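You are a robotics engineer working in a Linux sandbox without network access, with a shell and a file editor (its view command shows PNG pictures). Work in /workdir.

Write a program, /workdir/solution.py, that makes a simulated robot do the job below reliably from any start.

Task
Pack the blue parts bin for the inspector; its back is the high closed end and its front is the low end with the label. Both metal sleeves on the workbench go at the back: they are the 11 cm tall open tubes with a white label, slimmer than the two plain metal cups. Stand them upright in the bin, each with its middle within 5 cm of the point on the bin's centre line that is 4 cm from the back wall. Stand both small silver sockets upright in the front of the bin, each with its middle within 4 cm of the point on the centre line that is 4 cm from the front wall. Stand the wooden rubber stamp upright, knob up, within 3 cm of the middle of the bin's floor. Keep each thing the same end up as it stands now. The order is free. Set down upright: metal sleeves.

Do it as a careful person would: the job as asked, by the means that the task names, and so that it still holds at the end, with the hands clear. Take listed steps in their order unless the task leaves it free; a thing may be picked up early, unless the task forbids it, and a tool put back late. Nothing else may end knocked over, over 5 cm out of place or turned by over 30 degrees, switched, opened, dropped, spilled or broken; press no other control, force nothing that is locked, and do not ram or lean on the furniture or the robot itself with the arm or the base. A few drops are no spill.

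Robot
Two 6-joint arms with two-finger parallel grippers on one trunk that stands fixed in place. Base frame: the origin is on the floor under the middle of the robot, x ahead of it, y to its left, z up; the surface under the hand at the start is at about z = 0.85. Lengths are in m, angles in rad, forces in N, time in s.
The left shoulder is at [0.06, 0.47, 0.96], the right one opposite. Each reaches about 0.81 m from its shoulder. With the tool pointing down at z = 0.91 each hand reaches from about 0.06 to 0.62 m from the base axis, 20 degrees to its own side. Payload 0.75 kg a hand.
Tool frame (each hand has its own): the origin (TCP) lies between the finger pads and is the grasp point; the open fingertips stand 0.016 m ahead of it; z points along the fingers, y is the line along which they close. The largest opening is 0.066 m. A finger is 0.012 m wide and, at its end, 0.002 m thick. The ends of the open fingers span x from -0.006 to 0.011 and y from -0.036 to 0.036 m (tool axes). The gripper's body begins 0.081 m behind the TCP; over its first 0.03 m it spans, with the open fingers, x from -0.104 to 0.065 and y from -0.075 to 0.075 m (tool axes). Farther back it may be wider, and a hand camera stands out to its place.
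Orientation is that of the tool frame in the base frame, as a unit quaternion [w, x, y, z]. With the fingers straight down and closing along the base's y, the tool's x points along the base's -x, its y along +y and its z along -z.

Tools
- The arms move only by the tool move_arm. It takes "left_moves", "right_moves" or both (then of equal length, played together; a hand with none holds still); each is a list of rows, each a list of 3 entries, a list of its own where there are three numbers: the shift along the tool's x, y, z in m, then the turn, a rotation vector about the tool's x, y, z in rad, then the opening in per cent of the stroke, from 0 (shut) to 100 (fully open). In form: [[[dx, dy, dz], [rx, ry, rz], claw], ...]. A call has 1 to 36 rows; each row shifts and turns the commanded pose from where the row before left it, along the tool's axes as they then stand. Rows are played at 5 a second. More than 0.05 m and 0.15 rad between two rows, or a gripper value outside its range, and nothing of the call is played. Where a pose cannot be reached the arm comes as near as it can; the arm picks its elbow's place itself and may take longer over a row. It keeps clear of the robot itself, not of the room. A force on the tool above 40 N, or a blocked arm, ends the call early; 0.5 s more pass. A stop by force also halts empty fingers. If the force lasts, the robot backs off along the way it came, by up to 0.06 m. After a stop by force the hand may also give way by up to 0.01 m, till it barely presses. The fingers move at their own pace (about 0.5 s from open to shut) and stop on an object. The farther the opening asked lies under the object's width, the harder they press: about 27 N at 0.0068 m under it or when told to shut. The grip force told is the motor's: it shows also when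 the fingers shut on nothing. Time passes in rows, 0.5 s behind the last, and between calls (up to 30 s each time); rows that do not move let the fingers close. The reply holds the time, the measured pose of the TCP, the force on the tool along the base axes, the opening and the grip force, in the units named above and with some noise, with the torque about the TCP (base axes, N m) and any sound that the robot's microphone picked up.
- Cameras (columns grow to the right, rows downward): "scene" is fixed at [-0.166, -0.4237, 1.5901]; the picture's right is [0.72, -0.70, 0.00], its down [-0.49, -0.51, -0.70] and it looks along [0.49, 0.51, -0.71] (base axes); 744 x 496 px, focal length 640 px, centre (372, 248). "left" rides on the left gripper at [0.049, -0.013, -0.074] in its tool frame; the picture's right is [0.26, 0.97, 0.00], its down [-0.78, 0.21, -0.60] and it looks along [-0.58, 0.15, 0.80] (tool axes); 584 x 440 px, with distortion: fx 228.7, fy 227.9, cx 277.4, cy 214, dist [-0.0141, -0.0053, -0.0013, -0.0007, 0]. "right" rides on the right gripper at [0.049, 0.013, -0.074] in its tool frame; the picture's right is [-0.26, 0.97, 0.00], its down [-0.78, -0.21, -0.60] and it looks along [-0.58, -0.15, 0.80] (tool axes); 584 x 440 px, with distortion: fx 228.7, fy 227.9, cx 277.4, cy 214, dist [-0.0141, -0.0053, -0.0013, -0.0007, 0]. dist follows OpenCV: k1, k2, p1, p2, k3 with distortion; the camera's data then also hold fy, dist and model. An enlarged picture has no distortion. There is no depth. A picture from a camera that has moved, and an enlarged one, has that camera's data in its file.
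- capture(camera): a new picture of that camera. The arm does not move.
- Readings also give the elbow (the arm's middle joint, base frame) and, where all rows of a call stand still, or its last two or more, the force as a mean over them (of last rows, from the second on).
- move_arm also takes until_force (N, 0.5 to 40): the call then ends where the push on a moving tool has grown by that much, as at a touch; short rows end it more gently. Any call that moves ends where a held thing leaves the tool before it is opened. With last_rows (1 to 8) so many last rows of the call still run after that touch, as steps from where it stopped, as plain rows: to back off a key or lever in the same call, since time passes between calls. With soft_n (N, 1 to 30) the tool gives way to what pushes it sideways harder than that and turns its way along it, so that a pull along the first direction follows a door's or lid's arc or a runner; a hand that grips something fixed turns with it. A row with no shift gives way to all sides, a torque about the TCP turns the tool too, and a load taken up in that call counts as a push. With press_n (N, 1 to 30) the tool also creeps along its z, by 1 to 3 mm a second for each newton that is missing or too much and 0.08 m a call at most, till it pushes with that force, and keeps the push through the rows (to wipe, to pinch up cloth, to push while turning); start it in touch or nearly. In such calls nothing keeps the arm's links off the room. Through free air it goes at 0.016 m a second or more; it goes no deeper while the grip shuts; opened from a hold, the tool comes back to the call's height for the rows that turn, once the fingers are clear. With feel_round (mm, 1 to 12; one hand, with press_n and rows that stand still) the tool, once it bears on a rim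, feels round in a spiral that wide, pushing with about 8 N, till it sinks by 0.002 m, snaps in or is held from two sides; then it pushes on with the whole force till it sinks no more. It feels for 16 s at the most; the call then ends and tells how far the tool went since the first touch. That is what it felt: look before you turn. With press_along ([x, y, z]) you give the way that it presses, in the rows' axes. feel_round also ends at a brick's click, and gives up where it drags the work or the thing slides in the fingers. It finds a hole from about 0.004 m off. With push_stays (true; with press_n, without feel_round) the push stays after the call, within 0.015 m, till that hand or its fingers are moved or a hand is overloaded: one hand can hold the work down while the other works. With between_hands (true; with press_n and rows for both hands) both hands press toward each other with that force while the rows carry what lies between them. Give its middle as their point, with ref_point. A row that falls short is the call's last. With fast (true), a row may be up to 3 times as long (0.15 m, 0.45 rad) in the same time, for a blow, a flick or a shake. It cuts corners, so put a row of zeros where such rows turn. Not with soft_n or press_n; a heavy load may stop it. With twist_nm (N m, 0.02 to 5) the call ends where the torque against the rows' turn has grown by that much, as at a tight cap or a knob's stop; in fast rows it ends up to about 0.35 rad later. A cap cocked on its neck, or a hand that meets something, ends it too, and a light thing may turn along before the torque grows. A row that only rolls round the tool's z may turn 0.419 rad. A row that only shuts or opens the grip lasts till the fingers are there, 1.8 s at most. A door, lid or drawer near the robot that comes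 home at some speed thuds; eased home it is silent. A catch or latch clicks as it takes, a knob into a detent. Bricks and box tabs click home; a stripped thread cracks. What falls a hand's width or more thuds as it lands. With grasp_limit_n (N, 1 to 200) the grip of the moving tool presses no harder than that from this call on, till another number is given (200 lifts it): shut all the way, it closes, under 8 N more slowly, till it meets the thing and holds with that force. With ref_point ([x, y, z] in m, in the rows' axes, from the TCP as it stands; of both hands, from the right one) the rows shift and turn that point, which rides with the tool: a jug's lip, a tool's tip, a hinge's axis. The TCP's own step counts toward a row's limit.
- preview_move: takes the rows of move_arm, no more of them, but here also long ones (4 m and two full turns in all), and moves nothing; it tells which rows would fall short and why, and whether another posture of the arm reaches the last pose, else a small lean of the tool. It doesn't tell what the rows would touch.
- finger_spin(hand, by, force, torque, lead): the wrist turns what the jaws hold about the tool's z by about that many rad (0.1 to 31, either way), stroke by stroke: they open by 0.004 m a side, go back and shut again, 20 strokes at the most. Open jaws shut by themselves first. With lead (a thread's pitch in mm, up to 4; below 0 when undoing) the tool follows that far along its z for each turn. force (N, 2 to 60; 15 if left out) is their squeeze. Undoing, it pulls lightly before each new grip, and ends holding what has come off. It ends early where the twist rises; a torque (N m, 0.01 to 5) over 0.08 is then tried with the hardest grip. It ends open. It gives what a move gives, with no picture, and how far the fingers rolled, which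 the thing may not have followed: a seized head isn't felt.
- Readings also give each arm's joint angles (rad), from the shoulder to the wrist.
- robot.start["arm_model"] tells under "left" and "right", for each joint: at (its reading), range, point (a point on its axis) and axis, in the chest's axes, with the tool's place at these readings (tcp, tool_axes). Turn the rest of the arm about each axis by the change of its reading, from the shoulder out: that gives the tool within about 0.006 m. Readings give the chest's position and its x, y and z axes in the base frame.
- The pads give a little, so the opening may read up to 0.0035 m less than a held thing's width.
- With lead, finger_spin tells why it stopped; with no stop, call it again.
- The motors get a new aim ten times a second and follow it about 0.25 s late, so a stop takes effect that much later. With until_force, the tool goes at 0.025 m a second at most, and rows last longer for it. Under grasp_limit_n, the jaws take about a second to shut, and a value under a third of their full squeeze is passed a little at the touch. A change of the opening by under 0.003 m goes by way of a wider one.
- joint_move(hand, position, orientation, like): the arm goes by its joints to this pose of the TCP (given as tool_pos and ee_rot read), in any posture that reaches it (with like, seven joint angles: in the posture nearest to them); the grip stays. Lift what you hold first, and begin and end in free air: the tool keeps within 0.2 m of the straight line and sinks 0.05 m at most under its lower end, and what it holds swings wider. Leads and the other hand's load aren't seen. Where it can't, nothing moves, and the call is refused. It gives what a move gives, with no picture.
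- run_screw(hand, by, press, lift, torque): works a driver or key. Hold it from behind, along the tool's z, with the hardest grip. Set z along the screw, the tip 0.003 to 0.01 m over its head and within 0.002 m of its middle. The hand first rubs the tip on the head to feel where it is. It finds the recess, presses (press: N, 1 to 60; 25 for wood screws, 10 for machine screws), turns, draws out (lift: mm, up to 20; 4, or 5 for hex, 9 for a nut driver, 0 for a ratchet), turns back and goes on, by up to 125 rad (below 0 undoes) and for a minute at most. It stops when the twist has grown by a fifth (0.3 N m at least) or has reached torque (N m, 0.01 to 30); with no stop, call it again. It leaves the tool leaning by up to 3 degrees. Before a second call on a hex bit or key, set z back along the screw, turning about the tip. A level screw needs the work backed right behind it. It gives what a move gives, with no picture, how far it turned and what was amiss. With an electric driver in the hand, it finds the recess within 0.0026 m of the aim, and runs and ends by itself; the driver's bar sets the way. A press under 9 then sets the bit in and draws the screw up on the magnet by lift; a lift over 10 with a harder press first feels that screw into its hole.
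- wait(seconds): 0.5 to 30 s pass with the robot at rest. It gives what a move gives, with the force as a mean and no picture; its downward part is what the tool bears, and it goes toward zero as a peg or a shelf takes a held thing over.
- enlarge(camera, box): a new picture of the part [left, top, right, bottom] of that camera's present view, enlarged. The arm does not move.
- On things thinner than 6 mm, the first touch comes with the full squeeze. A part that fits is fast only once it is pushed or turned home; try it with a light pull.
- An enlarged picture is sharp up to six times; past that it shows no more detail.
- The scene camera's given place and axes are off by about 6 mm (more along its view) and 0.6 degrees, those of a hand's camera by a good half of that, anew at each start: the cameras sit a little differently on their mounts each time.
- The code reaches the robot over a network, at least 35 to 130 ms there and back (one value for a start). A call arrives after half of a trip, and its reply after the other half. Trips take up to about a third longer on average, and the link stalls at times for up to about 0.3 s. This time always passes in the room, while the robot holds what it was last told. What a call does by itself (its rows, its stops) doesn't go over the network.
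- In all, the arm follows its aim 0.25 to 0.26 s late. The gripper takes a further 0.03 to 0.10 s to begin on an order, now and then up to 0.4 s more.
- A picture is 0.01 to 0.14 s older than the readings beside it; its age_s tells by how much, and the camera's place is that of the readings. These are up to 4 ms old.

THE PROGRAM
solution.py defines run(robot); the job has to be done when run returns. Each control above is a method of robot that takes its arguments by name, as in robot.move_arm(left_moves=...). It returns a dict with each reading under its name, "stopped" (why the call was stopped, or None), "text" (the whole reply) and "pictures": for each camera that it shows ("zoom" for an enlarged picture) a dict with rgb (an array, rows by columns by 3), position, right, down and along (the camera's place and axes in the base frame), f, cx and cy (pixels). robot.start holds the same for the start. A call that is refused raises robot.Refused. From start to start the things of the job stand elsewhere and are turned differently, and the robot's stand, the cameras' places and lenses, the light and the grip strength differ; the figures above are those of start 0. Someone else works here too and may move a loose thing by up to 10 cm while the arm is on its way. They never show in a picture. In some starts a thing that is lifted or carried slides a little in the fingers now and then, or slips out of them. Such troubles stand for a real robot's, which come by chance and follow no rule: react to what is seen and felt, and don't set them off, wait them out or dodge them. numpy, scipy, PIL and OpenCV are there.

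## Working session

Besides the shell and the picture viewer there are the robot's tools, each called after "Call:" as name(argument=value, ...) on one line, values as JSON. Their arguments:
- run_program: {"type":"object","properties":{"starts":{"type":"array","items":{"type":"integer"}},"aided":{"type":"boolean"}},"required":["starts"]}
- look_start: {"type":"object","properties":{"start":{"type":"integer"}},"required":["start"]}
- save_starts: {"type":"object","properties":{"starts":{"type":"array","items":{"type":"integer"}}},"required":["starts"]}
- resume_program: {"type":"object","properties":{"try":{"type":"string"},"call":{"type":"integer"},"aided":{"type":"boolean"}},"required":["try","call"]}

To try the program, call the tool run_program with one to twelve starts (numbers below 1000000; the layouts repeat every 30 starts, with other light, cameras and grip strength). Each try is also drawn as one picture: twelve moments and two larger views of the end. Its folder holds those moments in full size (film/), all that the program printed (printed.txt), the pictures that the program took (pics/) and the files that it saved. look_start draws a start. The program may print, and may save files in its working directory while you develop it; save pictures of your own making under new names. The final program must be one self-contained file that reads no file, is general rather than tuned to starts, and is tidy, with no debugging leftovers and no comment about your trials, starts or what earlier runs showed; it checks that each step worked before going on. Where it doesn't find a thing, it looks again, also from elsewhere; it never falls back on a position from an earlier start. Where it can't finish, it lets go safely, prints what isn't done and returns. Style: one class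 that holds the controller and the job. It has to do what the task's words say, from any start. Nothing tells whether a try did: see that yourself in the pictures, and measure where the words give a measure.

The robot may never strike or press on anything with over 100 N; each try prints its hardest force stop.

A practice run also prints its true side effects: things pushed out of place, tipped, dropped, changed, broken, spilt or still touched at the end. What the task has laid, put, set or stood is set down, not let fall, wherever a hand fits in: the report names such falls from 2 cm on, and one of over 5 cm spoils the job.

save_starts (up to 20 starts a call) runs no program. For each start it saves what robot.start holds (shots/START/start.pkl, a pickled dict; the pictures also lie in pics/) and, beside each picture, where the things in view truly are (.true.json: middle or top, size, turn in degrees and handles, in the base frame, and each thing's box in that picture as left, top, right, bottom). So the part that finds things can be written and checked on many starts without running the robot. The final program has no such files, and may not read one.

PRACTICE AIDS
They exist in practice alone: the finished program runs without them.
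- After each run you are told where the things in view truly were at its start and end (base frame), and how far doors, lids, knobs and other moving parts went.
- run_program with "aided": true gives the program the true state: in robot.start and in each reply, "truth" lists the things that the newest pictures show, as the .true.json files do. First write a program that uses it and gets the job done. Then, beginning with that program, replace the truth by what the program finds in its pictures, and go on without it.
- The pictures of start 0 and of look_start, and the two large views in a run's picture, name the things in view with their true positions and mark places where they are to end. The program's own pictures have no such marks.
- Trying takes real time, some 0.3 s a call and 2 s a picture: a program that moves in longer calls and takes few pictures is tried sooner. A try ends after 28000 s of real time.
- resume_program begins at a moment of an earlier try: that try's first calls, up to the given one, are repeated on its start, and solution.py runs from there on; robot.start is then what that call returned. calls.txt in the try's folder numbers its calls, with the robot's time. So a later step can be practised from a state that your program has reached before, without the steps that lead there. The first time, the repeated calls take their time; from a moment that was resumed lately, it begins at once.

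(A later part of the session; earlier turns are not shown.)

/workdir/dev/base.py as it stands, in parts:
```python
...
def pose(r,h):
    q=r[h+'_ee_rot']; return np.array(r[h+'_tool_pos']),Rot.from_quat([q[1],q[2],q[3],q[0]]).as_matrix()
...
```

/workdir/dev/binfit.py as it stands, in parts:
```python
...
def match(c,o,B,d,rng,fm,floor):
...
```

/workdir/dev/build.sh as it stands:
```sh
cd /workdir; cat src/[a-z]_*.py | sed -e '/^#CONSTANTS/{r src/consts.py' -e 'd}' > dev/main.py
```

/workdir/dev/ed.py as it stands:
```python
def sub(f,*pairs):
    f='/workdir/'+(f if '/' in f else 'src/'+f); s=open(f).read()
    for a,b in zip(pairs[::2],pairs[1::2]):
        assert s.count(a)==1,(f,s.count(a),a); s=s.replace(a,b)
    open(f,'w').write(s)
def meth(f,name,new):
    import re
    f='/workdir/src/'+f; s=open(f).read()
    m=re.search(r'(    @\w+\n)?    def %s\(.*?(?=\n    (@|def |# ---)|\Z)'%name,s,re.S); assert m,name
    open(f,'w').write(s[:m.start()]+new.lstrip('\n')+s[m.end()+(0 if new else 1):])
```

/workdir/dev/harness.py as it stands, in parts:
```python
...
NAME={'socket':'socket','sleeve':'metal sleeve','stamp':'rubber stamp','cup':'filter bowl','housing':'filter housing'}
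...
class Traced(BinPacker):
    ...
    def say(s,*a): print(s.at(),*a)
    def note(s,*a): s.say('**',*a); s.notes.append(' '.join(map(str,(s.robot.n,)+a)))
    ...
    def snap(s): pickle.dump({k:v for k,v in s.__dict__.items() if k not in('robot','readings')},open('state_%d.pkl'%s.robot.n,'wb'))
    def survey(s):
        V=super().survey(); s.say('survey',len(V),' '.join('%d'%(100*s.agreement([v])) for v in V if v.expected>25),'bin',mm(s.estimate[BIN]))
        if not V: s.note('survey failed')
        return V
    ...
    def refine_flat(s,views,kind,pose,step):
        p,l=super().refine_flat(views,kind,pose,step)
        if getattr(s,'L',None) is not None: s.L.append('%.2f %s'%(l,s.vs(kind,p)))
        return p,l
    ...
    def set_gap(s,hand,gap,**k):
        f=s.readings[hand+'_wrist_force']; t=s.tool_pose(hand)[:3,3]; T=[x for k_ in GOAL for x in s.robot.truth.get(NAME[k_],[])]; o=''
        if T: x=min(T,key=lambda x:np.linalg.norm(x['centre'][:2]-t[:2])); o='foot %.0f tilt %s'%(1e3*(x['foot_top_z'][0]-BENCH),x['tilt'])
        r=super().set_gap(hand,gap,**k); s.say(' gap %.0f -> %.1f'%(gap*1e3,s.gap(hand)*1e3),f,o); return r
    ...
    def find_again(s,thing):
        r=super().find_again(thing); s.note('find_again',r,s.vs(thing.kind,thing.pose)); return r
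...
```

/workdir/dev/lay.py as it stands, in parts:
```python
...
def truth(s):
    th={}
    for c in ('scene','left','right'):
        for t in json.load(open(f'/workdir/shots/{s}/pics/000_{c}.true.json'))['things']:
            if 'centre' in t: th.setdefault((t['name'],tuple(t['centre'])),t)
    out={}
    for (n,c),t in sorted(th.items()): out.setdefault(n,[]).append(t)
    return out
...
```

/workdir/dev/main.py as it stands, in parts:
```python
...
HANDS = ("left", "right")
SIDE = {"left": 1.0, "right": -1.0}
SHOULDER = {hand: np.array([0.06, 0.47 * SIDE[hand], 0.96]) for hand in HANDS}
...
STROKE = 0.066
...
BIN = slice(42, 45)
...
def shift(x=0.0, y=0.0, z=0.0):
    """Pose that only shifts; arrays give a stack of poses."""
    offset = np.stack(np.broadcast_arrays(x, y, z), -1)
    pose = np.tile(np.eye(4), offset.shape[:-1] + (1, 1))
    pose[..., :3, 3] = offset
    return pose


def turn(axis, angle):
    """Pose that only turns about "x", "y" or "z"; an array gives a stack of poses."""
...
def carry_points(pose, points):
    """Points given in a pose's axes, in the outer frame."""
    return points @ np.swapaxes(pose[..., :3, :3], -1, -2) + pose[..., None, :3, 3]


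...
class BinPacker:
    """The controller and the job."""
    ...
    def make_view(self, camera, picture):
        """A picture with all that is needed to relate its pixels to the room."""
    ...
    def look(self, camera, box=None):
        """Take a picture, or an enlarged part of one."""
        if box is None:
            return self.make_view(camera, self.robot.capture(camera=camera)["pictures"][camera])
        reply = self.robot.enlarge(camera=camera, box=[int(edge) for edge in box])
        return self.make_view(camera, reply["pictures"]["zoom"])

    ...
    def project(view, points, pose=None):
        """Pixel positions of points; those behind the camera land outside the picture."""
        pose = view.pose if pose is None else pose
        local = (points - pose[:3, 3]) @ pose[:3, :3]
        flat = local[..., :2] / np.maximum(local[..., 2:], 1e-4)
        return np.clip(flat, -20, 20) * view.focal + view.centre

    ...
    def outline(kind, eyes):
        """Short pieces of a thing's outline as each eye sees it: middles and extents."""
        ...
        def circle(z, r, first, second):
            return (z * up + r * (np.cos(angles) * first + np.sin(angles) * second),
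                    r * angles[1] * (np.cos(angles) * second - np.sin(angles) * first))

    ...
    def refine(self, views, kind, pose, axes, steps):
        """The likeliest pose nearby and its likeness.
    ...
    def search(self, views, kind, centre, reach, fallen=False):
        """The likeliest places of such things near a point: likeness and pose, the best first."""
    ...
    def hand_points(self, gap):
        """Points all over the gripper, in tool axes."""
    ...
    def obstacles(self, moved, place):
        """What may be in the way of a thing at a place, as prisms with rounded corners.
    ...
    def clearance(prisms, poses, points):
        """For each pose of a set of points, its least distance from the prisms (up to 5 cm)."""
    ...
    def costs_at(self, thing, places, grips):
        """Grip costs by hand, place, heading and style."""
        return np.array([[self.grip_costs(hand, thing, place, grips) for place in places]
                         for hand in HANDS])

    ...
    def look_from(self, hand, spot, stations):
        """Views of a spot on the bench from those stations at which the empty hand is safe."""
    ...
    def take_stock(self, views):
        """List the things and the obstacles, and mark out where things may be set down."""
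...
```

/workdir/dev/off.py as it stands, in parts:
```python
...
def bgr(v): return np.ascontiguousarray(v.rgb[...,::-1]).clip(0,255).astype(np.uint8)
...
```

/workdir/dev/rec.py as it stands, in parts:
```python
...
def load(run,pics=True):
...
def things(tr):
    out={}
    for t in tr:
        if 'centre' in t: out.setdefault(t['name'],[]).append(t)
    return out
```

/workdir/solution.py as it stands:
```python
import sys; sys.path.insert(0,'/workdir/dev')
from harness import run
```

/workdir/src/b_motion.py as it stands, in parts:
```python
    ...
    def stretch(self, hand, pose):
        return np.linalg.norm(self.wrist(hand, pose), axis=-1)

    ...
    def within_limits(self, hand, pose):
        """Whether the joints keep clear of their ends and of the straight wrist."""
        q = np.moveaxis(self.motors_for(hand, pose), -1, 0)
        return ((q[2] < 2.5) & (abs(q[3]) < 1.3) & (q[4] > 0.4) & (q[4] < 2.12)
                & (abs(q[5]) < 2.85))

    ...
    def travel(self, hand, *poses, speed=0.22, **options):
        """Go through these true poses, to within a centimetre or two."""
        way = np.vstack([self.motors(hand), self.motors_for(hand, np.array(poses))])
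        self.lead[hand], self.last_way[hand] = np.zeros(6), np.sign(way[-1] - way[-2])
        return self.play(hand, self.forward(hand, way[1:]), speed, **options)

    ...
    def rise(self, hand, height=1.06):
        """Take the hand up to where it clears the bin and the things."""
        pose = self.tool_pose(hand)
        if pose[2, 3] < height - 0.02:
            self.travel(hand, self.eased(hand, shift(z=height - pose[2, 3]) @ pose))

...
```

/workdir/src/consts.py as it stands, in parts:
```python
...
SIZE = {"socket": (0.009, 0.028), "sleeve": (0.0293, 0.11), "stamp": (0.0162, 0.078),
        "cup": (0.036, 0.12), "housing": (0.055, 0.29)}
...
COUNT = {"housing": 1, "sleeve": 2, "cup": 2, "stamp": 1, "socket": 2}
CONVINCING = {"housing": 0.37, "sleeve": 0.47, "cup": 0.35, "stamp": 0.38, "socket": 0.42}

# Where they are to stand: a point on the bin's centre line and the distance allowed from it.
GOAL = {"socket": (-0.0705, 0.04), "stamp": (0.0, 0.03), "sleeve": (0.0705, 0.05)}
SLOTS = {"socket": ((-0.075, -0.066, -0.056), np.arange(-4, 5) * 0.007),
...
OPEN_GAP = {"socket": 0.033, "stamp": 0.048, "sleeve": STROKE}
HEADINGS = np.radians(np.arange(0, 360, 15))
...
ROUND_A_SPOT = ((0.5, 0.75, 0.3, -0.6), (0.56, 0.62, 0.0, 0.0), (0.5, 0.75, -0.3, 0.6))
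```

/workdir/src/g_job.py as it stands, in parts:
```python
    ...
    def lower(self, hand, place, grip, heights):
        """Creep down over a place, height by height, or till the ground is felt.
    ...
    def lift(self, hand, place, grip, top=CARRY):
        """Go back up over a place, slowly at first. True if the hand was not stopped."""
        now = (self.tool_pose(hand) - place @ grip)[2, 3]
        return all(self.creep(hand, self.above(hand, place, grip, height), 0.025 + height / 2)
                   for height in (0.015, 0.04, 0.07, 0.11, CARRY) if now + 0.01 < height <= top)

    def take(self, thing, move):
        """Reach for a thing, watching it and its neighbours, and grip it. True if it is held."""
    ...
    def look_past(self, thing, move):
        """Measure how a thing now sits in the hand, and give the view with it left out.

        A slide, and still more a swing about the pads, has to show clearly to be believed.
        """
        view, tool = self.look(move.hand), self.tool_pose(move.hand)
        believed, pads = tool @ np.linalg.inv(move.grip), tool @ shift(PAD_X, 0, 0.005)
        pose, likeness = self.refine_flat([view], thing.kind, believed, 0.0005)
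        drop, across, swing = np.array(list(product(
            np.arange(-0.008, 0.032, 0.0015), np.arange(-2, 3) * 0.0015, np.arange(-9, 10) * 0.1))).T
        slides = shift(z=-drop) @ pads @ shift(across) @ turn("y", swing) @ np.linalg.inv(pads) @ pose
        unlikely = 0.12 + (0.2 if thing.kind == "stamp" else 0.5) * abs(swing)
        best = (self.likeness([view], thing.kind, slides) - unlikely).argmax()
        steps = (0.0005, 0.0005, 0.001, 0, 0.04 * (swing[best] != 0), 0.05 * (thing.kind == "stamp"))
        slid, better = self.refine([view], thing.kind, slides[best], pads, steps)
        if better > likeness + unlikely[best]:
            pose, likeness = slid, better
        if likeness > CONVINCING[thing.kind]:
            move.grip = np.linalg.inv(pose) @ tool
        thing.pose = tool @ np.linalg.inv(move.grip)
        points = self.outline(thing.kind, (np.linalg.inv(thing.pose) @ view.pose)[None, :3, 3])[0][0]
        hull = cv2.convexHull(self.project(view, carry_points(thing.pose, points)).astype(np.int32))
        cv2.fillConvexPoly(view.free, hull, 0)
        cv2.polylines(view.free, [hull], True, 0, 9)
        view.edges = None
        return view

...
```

Call:
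run_program(starts=[2,3,7,12,17,18,27,34,51,59], aided=true)

```text
start 2: the program ran to its end; ended at 391 s after 263 calls; force stops 0; side effects: none; picture: runs/014_start2/film.png
truly, at the start (base frame, m): socket middle [0.264, 0.022, 0.864], turned 67.0 degrees; parts bin top [0.321, -0.098, 0.854], turned -95.0 degrees; socket middle [0.282, -0.405, 0.864], turned -138.0 degrees; rubber stamp middle [0.417, 0.259, 0.889], turned -90.0 degrees; metal sleeve middle [0.388, 0.184, 0.905], turned 178.0 degrees; metal sleeve middle [0.369, -0.281, 0.905], turned 75.0 degrees; parts bin middle [0.321, -0.098, 0.912], turned -95.0 degrees; filter housing middle [0.605, 0.165, 0.995], turned -86.0 degrees; scouring pad middle [0.545, -0.255, 0.855]; filter bowl middle [0.54, 0.375, 0.91], turned -90.0 degrees
truly, at the end (base frame, m): socket middle [0.263, -0.111, 0.868], turned 63.0 degrees; parts bin top [0.321, -0.098, 0.854], turned -95.0 degrees; socket middle [0.266, -0.078, 0.868], turned -82.0 degrees; rubber stamp middle [0.312, -0.11, 0.893], turned -94.0 degrees; metal sleeve middle [0.37, -0.135, 0.909], turned 143.0 degrees; metal sleeve middle [0.368, -0.068, 0.909], turned 85.0 degrees; dust cap middle [0.57, -0.53, 0.858], turned -90.0 degrees
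truly, parts that move: sander trigger turns from 0 (shut) to 6 (open) degrees: -0 at the start, -0 to -0 on the way, -0 at the end
127 lost sleeve(389,183,905) err(68,-20,0) T0; 127 take failed stamp; 134 find_again True sleeve(306,208,905) err(1,1,0) T0
The bin is packed. cpu 28

start 3: the program ran to its end; ended at 458 s after 316 calls; force stops 0; side effects: none; picture: runs/014_start3/film.png
truly, at the start (base frame, m): socket middle [0.326, 0.043, 0.864], turned 97.0 degrees; parts bin top [0.42, -0.1, 0.854], turned -90.0 degrees; socket middle [0.327, -0.393, 0.864], turned 121.0 degrees; rubber stamp middle [0.298, 0.122, 0.889], turned -90.0 degrees; metal sleeve middle [0.417, 0.025, 0.905], turned 94.0 degrees; metal sleeve middle [0.493, -0.31, 0.905], turned -3.0 degrees; parts bin middle [0.42, -0.1, 0.912], turned -90.0 degrees; scouring pad middle [0.595, -0.255, 0.855]; filter housing middle [0.655, 0.165, 0.995], turned -86.0 degrees
truly, at the end (base frame, m): socket middle [0.364, -0.079, 0.868], turned 111.0 degrees; socket middle [0.364, -0.115, 0.868], turned 147.0 degrees; rubber stamp middle [0.411, -0.086, 0.893], turned -47.0 degrees; metal sleeve middle [0.466, -0.065, 0.909], turned 76.0 degrees; metal sleeve middle [0.465, -0.133, 0.909], turned 7.0 degrees; dust cap middle [0.62, -0.53, 0.858], turned -90.0 degrees
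truly, parts that move: sander trigger turns from 0 (shut) to 6 (open) degrees: -0 at the start, -0 to -0 on the way, -0 at the end
278  lower False -0.012 (0,1,5)(1,0,8) [7.8, 6.9, 14.2] 6.9; 280 set_down failed sleeve
The bin is packed. cpu 35

start 7: the program ran to its end; ended at 513 s after 360 calls; force stops 0; side effects: none; picture: runs/014_start7/film.png
truly, at the start (base frame, m): socket middle [0.272, 0.126, 0.864], turned -1.0 degrees; parts bin top [0.323, -0.046, 0.854], turned 10.0 degrees; socket middle [0.263, -0.23, 0.864], turned 126.0 degrees; rubber stamp middle [0.306, 0.349, 0.889], turned -90.0 degrees; metal sleeve middle [0.366, 0.133, 0.905], turned -99.0 degrees; metal sleeve middle [0.358, -0.229, 0.905], turned 176.0 degrees; parts bin middle [0.323, -0.046, 0.912], turned 10.0 degrees; scouring pad middle [0.545, -0.205, 0.855]; filter housing middle [0.605, 0.215, 0.995], turned -86.0 degrees
truly, at the end (base frame, m): socket middle [0.318, -0.104, 0.868], turned -12.0 degrees; parts bin top [0.323, -0.046, 0.854], turned 10.0 degrees; socket middle [0.346, -0.1, 0.868], turned 134.0 degrees; rubber stamp middle [0.328, -0.056, 0.893], turned -167.0 degrees; metal sleeve middle [0.284, -0.008, 0.909], turned -172.0 degrees; metal sleeve middle [0.35, 0.005, 0.909], turned -174.0 degrees; filter bowl middle [0.54, 0.425, 0.91], turned -90.0 degrees; sponge middle [0.54, 0.57, 0.866]; dust cap middle [0.57, -0.48, 0.858], turned -90.0 degrees
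truly, parts that move: sander trigger turns from 0 (shut) to 6 (open) degrees: -0 at the start, -0 to -0 on the way, -0 at the end
93 take failed socket; 115  in hand (-2,0,0) 9 deg socket(291,-23,1034) tilt12 err(6,4,0) T12; 180 lost socket(261,-228,864) err(5,43,0) T1; 180 take failed socket; 188 find_again True socket(251,-307,864) err(-1,0,0) T0
The bin is packed. cpu 41

start 12: the program ran to its end; ended at 447 s after 295 calls; force stops 0; side effects: socket tipped; socket was let fall 3 cm into its place; picture: runs/014_start12/film.png
truly, at the start (base frame, m): socket middle [0.295, 0.005, 0.864], turned 18.0 degrees; parts bin top [0.37, -0.1, 0.854], turned -90.0 degrees; socket middle [0.294, -0.258, 0.864], turned 102.0 degrees; rubber stamp middle [0.271, 0.132, 0.889], turned -90.0 degrees; metal sleeve middle [0.359, 0.037, 0.905], turned 9.0 degrees; metal sleeve middle [0.394, -0.307, 0.905], turned -11.0 degrees; parts bin middle [0.37, -0.1, 0.912], turned -90.0 degrees; scouring pad middle [0.545, -0.255, 0.855]; filter housing middle [0.605, 0.165, 0.995], turned -86.0 degrees; dust cap middle [0.57, -0.53, 0.858], turned -90.0 degrees; filter bowl middle [0.54, 0.375, 0.91], turned -90.0 degrees
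truly, at the end (base frame, m): socket middle [0.349, -0.017, 0.858], turned -80.0 degrees; socket middle [0.314, -0.114, 0.868], turned 86.0 degrees; rubber stamp middle [0.355, -0.087, 0.893], turned -88.0 degrees; metal sleeve middle [0.417, -0.064, 0.909], turned -4.0 degrees; metal sleeve middle [0.415, -0.132, 0.909], turned 7.0 degrees; dust cap middle [0.57, -0.53, 0.858], turned -90.0 degrees
truly, parts that move: sander trigger turns from 0 (shut) to 6 (open) degrees: -0 at the start, -0 to -0 on the way, -0 at the end
61 stopped in row 1 (right hand): the held thing left the tool; the commanded ; 94 find_again False socket(298,3,937) err(-52,18,79) T90; 124 find_again False socket(298,3,937) err(-52,18,79) T90
Not done: not standing in its place in the bin: socket. cpu 42

start 17: the program ran to its end; ended at 578 s after 405 calls; force stops 0; side effects: none; picture: runs/014_start17/film.png
truly, at the start (base frame, m): socket middle [0.339, 0.131, 0.864], turned -46.0 degrees; parts bin top [0.404, -0.07, 0.854], turned -4.0 degrees; socket middle [0.356, -0.348, 0.864], turned -84.0 degrees; rubber stamp middle [0.342, 0.22, 0.889], turned -90.0 degrees; metal sleeve middle [0.485, 0.218, 0.905], turned 172.0 degrees; metal sleeve middle [0.394, -0.236, 0.905], turned -94.0 degrees; parts bin middle [0.404, -0.07, 0.912], turned -4.0 degrees; filter housing middle [0.655, 0.215, 0.995], turned -86.0 degrees; scouring pad middle [0.595, -0.205, 0.855]; filter bowl middle [0.59, 0.425, 0.91], turned -90.0 degrees
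truly, at the end (base frame, m): socket middle [0.371, -0.126, 0.868], turned 16.0 degrees; parts bin top [0.404, -0.072, 0.854], turned -3.0 degrees; socket middle [0.402, -0.127, 0.868], turned -56.0 degrees; rubber stamp middle [0.394, -0.078, 0.893], turned -4.0 degrees; metal sleeve middle [0.379, -0.02, 0.909], turned 154.0 degrees; metal sleeve middle [0.442, -0.027, 0.909], turned -142.0 degrees; filter bowl middle [0.59, 0.425, 0.91], turned -90.0 degrees; sponge middle [0.59, 0.57, 0.866]; dust cap middle [0.62, -0.48, 0.858], turned -90.0 degrees
truly, parts that move: sander trigger turns from 0 (shut) to 6 (open) degrees: -0 at the start, -0 to -0 on the way, -0 at the end
129 lost socket(358,-347,864) err(68,-44,0) T0; 129 take failed socket; 139 find_again True socket(292,-306,864) err(3,-2,0) T0; 261 lost stamp(360,-330,889) err(11,3,0) T0; 269 find_again True stamp(350,-334,889) err(1,-1,0) T0; 329  in hand (-1,-0,-8) 4 deg sleeve(364,-9,1066) tilt14 err(1,0,-3) T14
The bin is packed. cpu 42

start 18: the program ran to its end; ended at 718 s after 521 calls; force stops 0; side effects: none; picture: runs/014_start18/film.png
truly, at the start (base frame, m): socket middle [0.334, 0.088, 0.864], turned -162.0 degrees; parts bin top [0.371, -0.057, 0.854], turned 74.0 degrees; socket middle [0.316, -0.302, 0.864], turned 52.0 degrees; rubber stamp middle [0.299, 0.186, 0.889], turned -90.0 degrees; metal sleeve middle [0.456, 0.098, 0.905], turned -22.0 degrees; metal sleeve middle [0.466, -0.312, 0.905], turned 108.0 degrees; parts bin middle [0.371, -0.057, 0.912], turned 74.0 degrees; scouring pad middle [0.595, -0.205, 0.855]; filter housing middle [0.655, 0.215, 0.995], turned -86.0 degrees
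truly, at the end (base frame, m): socket middle [0.422, -0.086, 0.868], turned -167.0 degrees; parts bin top [0.371, -0.057, 0.854], turned 74.0 degrees; socket middle [0.433, -0.05, 0.868], turned 65.0 degrees; rubber stamp middle [0.378, -0.071, 0.893], turned -109.0 degrees; metal sleeve middle [0.32, -0.081, 0.909], turned -68.0 degrees; metal sleeve middle [0.339, -0.011, 0.909], turned 151.0 degrees; dust cap middle [0.62, -0.48, 0.858], turned -90.0 degrees
truly, parts that move: sander trigger turns from 0 (shut) to 6 (open) degrees: -0 at the start, -0 to -0 on the way, -0 at the end
148  in hand (0,-1,-0) 8 deg socket(349,-43,1036) tilt18 err(-1,1,1) T18; 421 lost sleeve(454,99,905) err(-63,56,0) T0; 421 take failed sleeve; 430 find_again True sleeve(515,45,905) err(-2,2,0) T0
The bin is packed. cpu 74

start 27: the program ran to its end; ended at 485 s after 344 calls; force stops 0; side effects: none; picture: runs/014_start27/film.png
truly, at the start (base frame, m): socket middle [0.302, 0.097, 0.864], turned -29.0 degrees; parts bin top [0.349, -0.1, 0.854], turned -23.0 degrees; socket middle [0.314, -0.306, 0.864], turned -107.0 degrees; rubber stamp middle [0.286, 0.276, 0.889], turned -90.0 degrees; metal sleeve middle [0.405, 0.105, 0.905], turned 106.0 degrees; metal sleeve middle [0.481, -0.341, 0.905], turned 99.0 degrees; parts bin middle [0.349, -0.1, 0.912], turned -23.0 degrees; scouring pad middle [0.595, -0.255, 0.855]; filter housing middle [0.655, 0.165, 0.995], turned -86.0 degrees; dust cap middle [0.62, -0.53, 0.858], turned -90.0 degrees
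truly, at the end (base frame, m): socket middle [0.354, -0.162, 0.868], turned -54.0 degrees; parts bin top [0.349, -0.1, 0.854], turned -23.0 degrees; socket middle [0.3, -0.14, 0.868], turned -83.0 degrees; rubber stamp middle [0.355, -0.112, 0.893], turned -68.0 degrees; metal sleeve middle [0.402, -0.071, 0.909], turned 116.0 degrees; metal sleeve middle [0.335, -0.046, 0.909], turned 151.0 degrees; dust cap middle [0.62, -0.53, 0.858], turned -90.0 degrees
truly, parts that move: sander trigger turns from 0 (shut) to 6 (open) degrees: -0 at the start, -0 to -0 on the way, -0 at the end

The bin is packed. cpu 40

start 34: the program ran to its end; ended at 489 s after 334 calls; force stops 0; side effects: none; picture: runs/014_start34/film.png
truly, at the start (base frame, m): socket middle [0.264, -0.001, 0.864], turned -12.0 degrees; parts bin top [0.37, -0.1, 0.854], turned -90.0 degrees; socket middle [0.284, -0.315, 0.864], turned -127.0 degrees; rubber stamp middle [0.365, 0.315, 0.889], turned -90.0 degrees; metal sleeve middle [0.388, 0.065, 0.905], turned 88.0 degrees; metal sleeve middle [0.434, -0.32, 0.905], turned 83.0 degrees; parts bin middle [0.37, -0.1, 0.912], turned -90.0 degrees; filter housing middle [0.605, 0.165, 0.995], turned -86.0 degrees; scouring pad middle [0.545, -0.255, 0.855]; filter bowl middle [0.54, 0.375, 0.91], turned -90.0 degrees
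truly, at the end (base frame, m): socket middle [0.315, -0.111, 0.868], turned -112.0 degrees; rubber stamp middle [0.353, -0.099, 0.893], turned 93.0 degrees; metal sleeve middle [0.418, -0.064, 0.909], turned 72.0 degrees; metal sleeve middle [0.415, -0.132, 0.909], turned 105.0 degrees; dust cap middle [0.57, -0.53, 0.858], turned -90.0 degrees
truly, parts that move: sander trigger turns from 0 (shut) to 6 (open) degrees: -0 at the start, -0 to -0 on the way, -0 at the end

The bin is packed. cpu 40

start 51: the program ran to its end; ended at 432 s after 299 calls; force stops 0; side effects: none; picture: runs/014_start51/film.png
truly, at the start (base frame, m): socket middle [0.261, -0.016, 0.864], turned -55.0 degrees; parts bin top [0.331, -0.151, 0.854], turned 76.0 degrees; socket middle [0.262, -0.335, 0.864], turned -148.0 degrees; rubber stamp middle [0.28, 0.304, 0.889], turned -90.0 degrees; metal sleeve middle [0.429, -0.002, 0.905], turned 178.0 degrees; metal sleeve middle [0.433, -0.432, 0.905], turned -7.0 degrees; parts bin middle [0.331, -0.151, 0.912], turned 76.0 degrees; scouring pad middle [0.545, -0.305, 0.855]; filter housing middle [0.605, 0.115, 0.995], turned -86.0 degrees; dust cap middle [0.57, -0.58, 0.858], turned -90.0 degrees; filter bowl middle [0.54, 0.325, 0.91], turned -90.0 degrees
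truly, at the end (base frame, m): socket middle [0.378, -0.191, 0.868], turned -71.0 degrees; rubber stamp middle [0.345, -0.166, 0.893], turned -118.0 degrees; metal sleeve middle [0.293, -0.105, 0.909], turned -168.0 degrees; metal sleeve middle [0.279, -0.174, 0.909], turned 36.0 degrees; dust cap middle [0.57, -0.58, 0.858], turned -90.0 degrees; parts bin middle [0.331, -0.151, 0.912], turned 76.0 degrees; scouring pad middle [0.545, -0.305, 0.855]
truly, parts that move: sander trigger turns from 0 (shut) to 6 (open) degrees: -0 at the start, -0 to -0 on the way, -0 at the end
143 lost sleeve(422,5,905) err(-9,10,0) T0; 169 find_again True sleeve(428,-3,905) err(-3,2,0) T0
The bin is packed. cpu 35

start 59: the program ran to its end; ended at 429 s after 306 calls; force stops 0; side effects: none; picture: runs/014_start59/film.png
truly, at the start (base frame, m): socket middle [0.269, 0.181, 0.864], turned -64.0 degrees; parts bin top [0.333, 0.003, 0.854], turned 73.0 degrees; socket middle [0.281, -0.276, 0.864], turned 120.0 degrees; rubber stamp middle [0.45, 0.271, 0.889], turned -90.0 degrees; metal sleeve middle [0.358, 0.159, 0.905], turned 81.0 degrees; metal sleeve middle [0.468, -0.281, 0.905], turned 179.0 degrees; parts bin middle [0.333, 0.003, 0.912], turned 73.0 degrees; filter housing middle [0.605, 0.265, 0.995], turned -86.0 degrees; scouring pad middle [0.545, -0.155, 0.855]; filter bowl middle [0.54, 0.475, 0.91], turned -90.0 degrees
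truly, at the end (base frame, m): socket middle [0.379, -0.043, 0.868], turned -87.0 degrees; parts bin top [0.333, 0.003, 0.854], turned 73.0 degrees; socket middle [0.394, 0.009, 0.868], turned 134.0 degrees; rubber stamp middle [0.35, -0.005, 0.893], turned -111.0 degrees; metal sleeve middle [0.28, -0.019, 0.909], turned 47.0 degrees; metal sleeve middle [0.303, 0.052, 0.909], turned -141.0 degrees; filter bowl middle [0.54, 0.475, 0.91], turned -90.0 degrees; dust cap middle [0.57, -0.43, 0.858], turned -90.0 degrees
truly, parts that move: sander trigger turns from 0 (shut) to 6 (open) degrees: -0 at the start, -0 to -0 on the way, -0 at the end
65  in hand (1,-1,-2) 9 deg socket(373,-41,1031) tilt7 err(-1,0,-1) T7; 190  in hand (2,-1,0) 9 deg stamp(339,8,1059) tilt10 err(0,1,-0) T13
The bin is packed. cpu 36
```

```bash
cd /workdir && cat > dev/lg.sh <<'E'
# lg.sh run from to
awk -v a=$2 -v b=$3 '{ if (match($0,/^\[[0-9]+/)) n=substr($0,2,RLENGTH-1)+0; if (n>=a && n<=b) print }' /workdir/runs/$1/log.txt | cut -c1-${4:-230}
E
sh dev/lg.sh 014_start3 262 300; echo; sh dev/lg.sh 014_start7 80 100; echo; sh dev/lg.sh 014_start17 236 270; echo; sh dev/lg.sh 014_start12 44 70 | tail -13; grep -h PLAN runs/014_start18/log.txt; python dev/slide.py 014
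```

```text
[263 t387]  lift True (-1,0,-8)(0,0,-8)(0,0,-2)(-1,0,2)(-3,-2,6)
[265 t390]  in hand (1,1,-6) 3 deg sleeve(454,-144,1067) tilt10 err(-1,-0,4) T10
[265 t390]  bin True 0.74 [73] (-1,-0,2)
[265 t390]  review 0.84 sleeve(463,-64,909) err(1,1,0) T0 | 0.72 stamp(407,-88,893) err(-0,-1,0) T0 | 0.70 socket(361,-81,868) err(1,-1,0) T0 | 0.70 socket(360,-116,868) err(0,0,0) T0
[265 t390] replan sleeve right cost 2.7 pitch -0 to bin(45,-34) up 1
[270 t397]  lower True 0.035 (0,1,1)(-1,2,0)(0,-1,1)(1,1,-2)(1,0,-13) [22.9, 18.5, 2.9] 0.8
[271 t397]  in hand (1,-0,0) 0 deg sleeve(462,-135,931) err(2,1,7) T3
[278 t404] **  lower False -0.012 (0,1,5)(1,0,8) [7.8, 6.9, 14.2] 6.9
[280 t405]  in hand (-0,-1,0) 0 deg sleeve(462,-136,917) err(2,-0,7) T0
[280 t405] ** set_down failed sleeve
[284 t411]  lift True (0,0,8)(-1,-1,2)(2,2,-13)(-1,0,-2)
[286 t412]  in hand (-3,1,-5) 3 deg sleeve(451,-141,1066) tilt11 err(-0,-1,1) T10
[286 t412]  bin True 0.74 [73] (-0,0,0)
[286 t412]  review 0.84 sleeve(462,-68,909) err(0,-3,0) T0 | 0.71 stamp(405,-87,893) err(-1,-1,0) T0 | 0.73 socket(360,-81,868) err(0,-1,0) T0 | 0.69 socket(360,-116,868) err(0,-0,0) T0
[286 t412] replan sleeve right cost 2.0 pitch -1 to bin(45,-34) up 1
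[291 t419]  lower True 0.035 (-1,0,2)(-1,1,2)(0,-1,2)(2,0,-3)(0,0,-4) [14.7, 12.5, 5.1] 1.8
[292 t419]  in hand (0,0,0) 0 deg sleeve(460,-134,940) err(1,-1,1) T2
[297 t424]  lower True -0.012 (0,0,-6)(0,0,-6)(0,0,-1)(0,0,3)(0,0,8) [12.6, 10.7, 13.3] 6.3
[299 t426]  gap 66 -> 66.2 [2.2, 1.0, -1.0] foot 4 tilt 0

[81 t139]  gap 33 -> 33.0 [-5.8, 2.2, 7.3] foot 0 tilt 0
[84 t143]  lift True (-2,1,-7)(-1,2,-2)(-1,0,-1)
[85 t143]  review 0.74 socket(333,237,864) err(1,1,0) T0
[87 t146]  lift True (-1,1,0)(0,0,0)
[87 t146] PLAN socket left cost 13.1 pitch -4 to bin(20,20) up 1
[90 t152]  review 0.62 socket(337,241,864) err(6,5,0) T0
[92 t155]  lower True 0.105 (1,-1,3)(1,0,2) [2.6, -1.1, 7.0] 2.2
[93 t155]  review 0.69 socket(337,244,864) err(5,9,0) T0
[93 t155] ** take failed socket
[94 t156]  lift True (-1,1,-9)
[94 t156] PLAN socket left cost 12.9 pitch -4 to bin(20,20) up 1
[97 t160]  review 0.74 socket(337,242,864) err(5,7,0) T0
[99 t163]  lower True 0.105 (2,0,3)(0,-2,1) [2.7, -0.7, 6.6] 2.1
[100 t163]  review 0.68 socket(337,244,864) err(5,8,0) T0

[238 t350]  lift True (-1,-1,-15)(0,-2,-13)(0,0,-3)(0,0,1)(-1,-1,-3)
[241 t362]  in hand (3,-0,1) 6 deg stamp(361,-331,1055) tilt6 err(-0,3,0) T9
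[241 t362]  review 0.70 socket(370,-128,868) err(-2,-3,0) T0
[241 t362] replan stamp right cost 22.2 pitch 49 to (360,-330) up 1
[243 t366]  in hand (-1,-1,0) 3 deg stamp(365,-329,1049) err(3,3,0) T9
[243 t366]  review 0.66 socket(372,-123,868) err(-0,2,0) T0 | 0.56 socket(404,-122,868) err(1,3,0) T0
[243 t366] replan stamp right cost 22.8 pitch 49 to (360,-330) up 1
[249 t376]  lower True 0.035 (1,-1,-2)(0,0,3)(1,1,1)(-1,1,-1)(0,1,2) [2.2, -1.2, 6.6] 1.8
[250 t376]  in hand (-0,-0,-0) 0 deg stamp(360,-329,926) err(6,2,1) T8
[255 t381]  lower True -0.012 (-1,1,0)(1,0,0)(0,0,1)(2,2,5)(2,2,4) [3.8, 3.4, 16.2] 5.1
[257 t384]  gap 48 -> 47.5 [4.8, -0.3, 3.7] foot -1 tilt 9
[260 t387]  lift True (-1,2,-3)(0,0,-2)(-2,-1,-1)
[261 t387]  review 0.77 sleeve(396,-233,905) err(1,2,0) T0 | 0.23 stamp(356,-328,889) err(7,5,0) T0
[261 t387] ** lost stamp(360,-330,889) err(11,3,0) T0
[263 t390]  lift True (1,-1,-1)(0,0,0)
[269 t398]  review 0.79 sleeve(393,-236,905) err(-1,-2,0) T0 | 0.70 socket(371,-126,868) err(-1,-2,0) T0 | 0.74 socket(402,-127,868) err(-2,-2,0) T0
[269 t398] accept True stamp(350,-334,889) err(1,-1,0) T0 3 0.70 0.17 0.17 0.12 0.10
[269 t398] ** find_again True stamp(350,-334,889) err(1,-1,0) T0
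[269 t398] PLAN stamp right cost 1.3 pitch -4 to bin(-16,11) up 1

[44 t71] accept True socket(295,-256,864) err(-0,0,0) T0 20 0.73 0.71 0.46 0.28 0.27
[44 t71] PLAN socket right cost 24.2 pitch -55 to (300,60) up 1
[46 t96]  review 
[48 t98]  lower True 0.105 (-1,1,-1)(-1,0,-1) [-2.6, -18.2, 0.2] 0.4
[49 t98]  review 
[51 t101]  lower True 0.058 (1,0,1)(2,0,2) [-0.9, -1.5, 5.1] 2.3
[52 t101]  review 0.58 socket(298,3,864) err(2,-3,0) T0
[56 t107]  lower True 0 (0,0,-1)(0,0,2)(-1,-1,1)(0,-1,-2) [-3.8, -18.7, 5.2] 0.6
[57 t108]  gap 0 -> 15.2 [-3.8, -18.7, 5.2] foot 0 tilt 0
  !! call 61 t 113.4 ['stopped in row 1 (right hand): the held thing left the tool; the commanded pose is now the measured one']
[61 t113]  lift False (0,-1,-12)(0,-2,-8)(0,-1,0)(0,0,-37)
[70 t128]  review 0.75 sleeve(360,38,905) err(1,-0,0) T0 | 0.67 stamp(273,134,889) err(1,0,0) T0
[70 t128] accept False socket(298,3,937) err(-52,18,79) T90 3 0.37 0.36 0.33 0.30 0.29
[44 t70] PLAN socket left cost 34.5 pitch 12 to (300,120) up 1
[86 t142] PLAN socket left cost 23.2 pitch 5 to bin(20,-0) up 1
[127 t195] PLAN socket left cost 25.1 pitch 5 to bin(20,0) up 1
[168 t248] PLAN socket left cost 27.0 pitch 5 to bin(20,-0) up 1
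[208 t299] PLAN socket left cost 26.6 pitch 5 to bin(20,-0) up 1
[250 t354] PLAN socket right cost 24.4 pitch -55 to (330,-240) up 1
[294 t416] PLAN socket right cost 0.8 pitch -4 to bin(-56,14) up 1
[333 t464] PLAN socket right cost 0.8 pitch -9 to bin(-56,-21) up 1
[373 t515] PLAN stamp left cost 8.8 pitch 22 to bin(-8,11) up 1
[413 t566] PLAN sleeve left cost 6.4 pitch -27 to bin(45,34) up 1
[430 t589] PLAN sleeve left cost 7.4 pitch 35 to bin(45,34) up 1
[470 t640] PLAN sleeve right cost 4.3 pitch 22 to bin(45,-34) up 1
014_start12 so57(F23) [60 OUT z31] so138 st176 sl215 sl255
014_start17 so57(F33) [63 d=[ 4 -4 -1] tilt15/1 gap16 z159] so96 so152 st193 st233 [239 d=[-2 -4 -3] tilt76/81 gap24 z165] [240 d=[ 1 -2 -4] tilt9/1 gap23 z161] [242 d=[ 1 -1  0] tilt9/5 gap23 z155] st282 sl322 [328 d=[ 1 -2 -4] tilt14/14 gap58 z156] [333 d=[ 0  0 -5] tilt6/5 gap58 z64] sl364
014_start18 so58(F31) so100 so141 so182 so222 so266 so308 so347 st388 sl444 sl484
014_start2 so57(F33) so95 st147 sl187 [199 d=[ 2  0 -4] tilt6/5 gap58 z33] sl226
014_start27 so58(F21) so103 so142 st182 st224 sl264 sl304
014_start3 so58(F24) so98 so136 st175 sl215 sl258 [264 d=[ 2  0 -7] tilt10/10 gap58 z155] [266 d=[ 1  0 -6] tilt9/9 gap58 z140]
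014_start34 so57(F33) so100 so139 st180 [192 d=[ 0 -6  3] tilt5/0 gap23 z35] [194 d=[ 0  0 -1] tilt6/5 gap23 z16] st219 sl257 sl296
014_start51 so57(F27) [62 d=[1 0 0] tilt6/7 gap16 z164] [65 d=[ 1  0 -1] tilt4/1 gap16 z149] so97 st136 st184 sl223 sl262
014_start59 so58(F33) [64 d=[ 2 -1 -1] tilt7/12 gap17 z167] [79 d=[ 0 -2  1] tilt1/10 gap17 z0] so101 so142 st183 sl223 sl268
014_start7 so58(F22) so108 so147 so201 st240 sl278 sl323
```

```bash
cd /workdir && cat >> dev/off.py <<'E'
def state(run,n,L=None):
    L=L or load(run,False); b=BinPacker.__new__(BinPacker); b.__dict__.update(pickle.load(open(f'{run}/state_{n}.pkl','rb')))
    b.readings=[r for _,_,r in L[:n+1] if 'left_tool_pos' in r][-1]; return b
def views_of(b,L,first,last):
    V=[]; T={}
    for i,(n,kw,r) in enumerate(L[:last+1]):
        if 'left_tool_pos' in r: b.readings=r
        for k,v in things(r.get('truth',[])).items():
            if i>=first and len(v)>=len(T.get(k,[])): T[k]=v
        if i>=first and n in('capture','enlarge'): v=b.make_view(kw['camera'],list(r['pictures'].values())[0]); v.call=i; v.zoom=n=='enlarge'; V.append(v)
    return V,T
def crop(b,v,c,size=.06,px=220,kind=None,pose=None):
    p=b.project(v,np.array([c]))[0]; r=size*v.focal[0]/np.linalg.norm(c-v.pose[:3,3])/2; k=px/2/r
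    im=cv2.warpAffine(bgr(v),np.array([[k,0,px/2-k*p[0]],[0,k,px/2-k*p[1]]]),(px,px),flags=cv2.INTER_CUBIC)
    if kind:
        P,E=b.outline(kind,(np.linalg.inv(pose)@v.pose)[None,:3,3])
        for q,e in zip(P[0],E[0]):
            if e.any(): cv2.circle(im,tuple(((b.project(v,carry_points(pose,q[None]))[0]-p)*k+px/2).round().astype(int).tolist()),1,(0,255,0),-1)
    return im
def grid(ims,n,f='/workdir/dev/a.jpg'):
    ims=list(ims)+[0*ims[0]]*(-len(ims)%n); cv2.imwrite(f,np.vstack([np.hstack(ims[i:i+n]) for i in range(0,len(ims),n)]))
E
ls runs/014_start12/state*; cat > dev/t25.py <<'E'
from off import *
run='runs/014_start12'; L=load(run); b=state(run,62,L); V,T=views_of(b,L,62,94); print(T['socket'])
c=np.array([.349,-.017,.859]); grid([crop(b,v,c,.12) for v in V],7)
for n in (3,6,14):
    t=time.time(); S=b.search(V[:n],'socket',(.298,.003),.17,True); print(n,time.time()-t,[('%.2f'%l,np.round((p@shift(z=.014))[:2,3]*1e3)) for l,p in S])
E
python dev/t25.py
```

```text
runs/014_start12/state_124.pkl
runs/014_start12/state_163.pkl
runs/014_start12/state_201.pkl
runs/014_start12/state_242.pkl
runs/014_start12/state_284.pkl
runs/014_start12/state_294.pkl
runs/014_start12/state_44.pkl
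runs/014_start12/state_62.pkl
runs/014_start12/state_94.pkl
[{'name': 'socket', 'centre': [0.349, -0.017, 0.858], 'size': [0.019, 0.018, 0.028], 'yaw': -80.0, 'tilt': 90, 'foot_top_z': [0.845, 0.871]}, {'name': 'socket', 'centre': [0.294, -0.258, 0.864], 'size': [0.019, 0.018, 0.028], 'yaw': 102.0, 'tilt': 0, 'foot_top_z': [0.85, 0.878]}]
3 1.9319677352905273 [('0.64', array([204., 164.])), ('0.62', array([274., 154.])), ('0.56', array([204., 134.])), ('0.55', array([273., 111.])), ('0.52', array([346.,  -7.])), ('0.50', array([165., 117.]))]
6 3.696547031402588 [('0.58', array([274., 154.])), ('0.57', array([271., 119.])), ('0.50', array([346.,  -7.])), ('0.42', array([276., -44.])), ('0.39', array([204., 164.])), ('0.35', array([ 273., -168.]))]
14 7.477921724319458 [('0.61', array([274., 153.])), ('0.53', array([271., 119.])), ('0.47', array([346.,  -7.])), ('0.40', array([276., -44.])), ('0.34', array([275., 136.])), ('0.33', array([ 273., -168.]))]
```

View /workdir/dev/a.jpg

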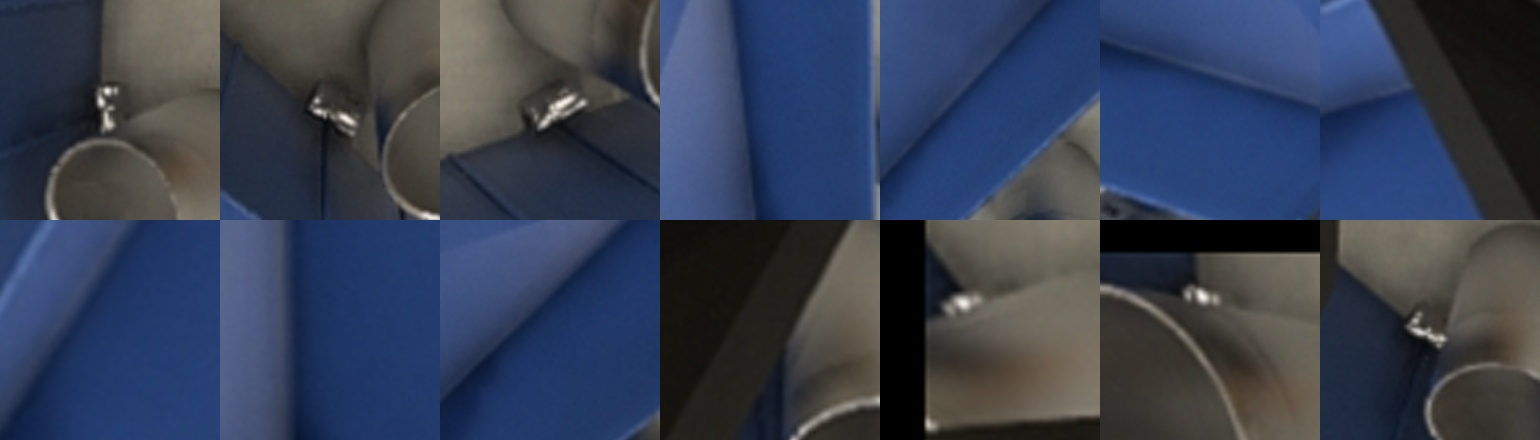

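```bash
cd /workdir && cat > dev/topple.py <<'E'
"""dev only: lets things fall over on purpose, to practise finding and righting them"""
from harness import *
import harness
def close(s,kind,c):
    hand=min(HANDS,key=lambda h:np.linalg.norm(SHOULDER[h][:2]-c[:2])+.2*(SIDE[h]*(c[1]-s.estimate[BIN][1])<0)); 
    for st in ROUND_A_SPOT:
        for v in s.look_from(hand,c,[st]):
            half=np.array([584,440])/(12 if kind=='socket' else 6); p=np.clip(s.project(v,np.array([c]))[0],half+1,np.array([584,440])-half-1)
            s.look(hand,np.r_[p-half,p+half]); s.say('CLOSE',kind,list(c))
def topple(s,thing,rng):
    grips,sc=s.grips(thing.kind)[:2]; picks=s.costs_at(thing,[thing.pose],grips)[:,0]+sc
    if picks.min()==np.inf: return
    a,h,k=np.unravel_index(picks.argmin(),picks.shape); move=SimpleNamespace(hand=HANDS[a],grip=grips[h,k],origin=thing.pose); hand=move.hand
    if not s.take(thing,move): s.lift(hand,thing.pose,move.grip); return
    s.lift(hand,thing.pose,move.grip,.07); opts=[]
    for ang in rng.permutation(HEADINGS):
        place=shift(z=.02+SIZE[thing.kind][0]*.7)@thing.pose@turn('z',ang)@turn('x',.8)@turn('z',-ang); pose=place@move.grip
        room=s.clearance(s.obstacles(thing,thing.pose),np.array([pose,shift(z=.06)@pose]),s.hand_points(STROKE)).min()
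        if s.within_limits(hand,pose) and s.stretch(hand,pose)<.57 and room>.005 and place[0,2]>-.25 and (thing.kind!='stamp' or abs(np.cos(ang))>.8): opts.append((pose,place))
    if not opts:
        s.lower(hand,thing.pose,move.grip,(.04,.02,.008,0)); s.set_gap(hand,OPEN_GAP[thing.kind]); s.lift(hand,thing.pose,move.grip); return
    s.travel(hand,opts[0][0],speed=.08); s.set_gap(hand,STROKE); s.rise(hand); thing.found=False; thing.pose=opts[0][1]; thing.dropped=True; s.note('toppled',thing.kind)
def pack(s):
    s.take_stock(s.survey()); rng=np.random.default_rng(int(abs(s.estimate[BIN][1])*1e3))
    P={k:[t for t in s.parts if t.kind==k] for k in GOAL}
    for t in P['socket']+P['sleeve']: close(s,t.kind,(t.pose@shift(z=SIZE[t.kind][1]/2))[:3,3])
    chosen=[P['sleeve'][rng.integers(2)],P['stamp'][0],*P['socket']]
    for t in chosen:
        for o in s.parts:
            if not o.found and not getattr(o,'dropped',0): s.find_again(o)
        topple(s,t,rng)
    s.snap()
    for t in chosen:
        hand=min(HANDS,key=lambda h:np.linalg.norm(SHOULDER[h][:2]-t.pose[:2,3])); s.look_from(hand,t.pose[:3,3],ROUND_A_SPOT[1:2])
        for c in sorted(s.robot.truth.get(NAME[t.kind],[]),key=lambda c:np.linalg.norm(c['centre']-t.pose[:3,3]))[:1]:
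            if c['tilt']>20: s.note(t.kind,c['centre'],c['tilt']); close(s,t.kind,np.array(c['centre']))
Traced.pack=pack
run=harness.run
E
cd dev && python - <<'E'
from ed import *
sub('g_job.py','''        pose, likeness = self.refine_flat([view], thing.kind, believed, 0.0005)
''','''        spin = 0.04 * (thing.kind == "stamp")
        pose, likeness = self.refine([view], thing.kind, believed, believed, (0.0005, 0.0005, 0, 0, 0, spin))
''','''0.12 + (0.2 if thing.kind == "stamp" else 0.5) * abs(swing)''','''SLIDE_PROOF[thing.kind] @ np.array([swing ** 0, abs(swing)])''','0.05 * (thing.kind == "stamp"))','spin)')
sub('consts.py','''"socket": 0.42}
''','''"socket": 0.42}
# The gain in likeness that proves a slide in the fingers, and the further gain per rad of swing.
SLIDE_PROOF = {"sleeve": (0.03, 0.5), "stamp": (0.1, 0.2), "socket": (0.14, 0.5)}
''')
E
cd .. && sh dev/build.sh && printf "import sys; sys.path.insert(0,'/workdir/dev')\nfrom topple import run\n" > solution.py && python -c "import solution"
```

```text
(no output)
```

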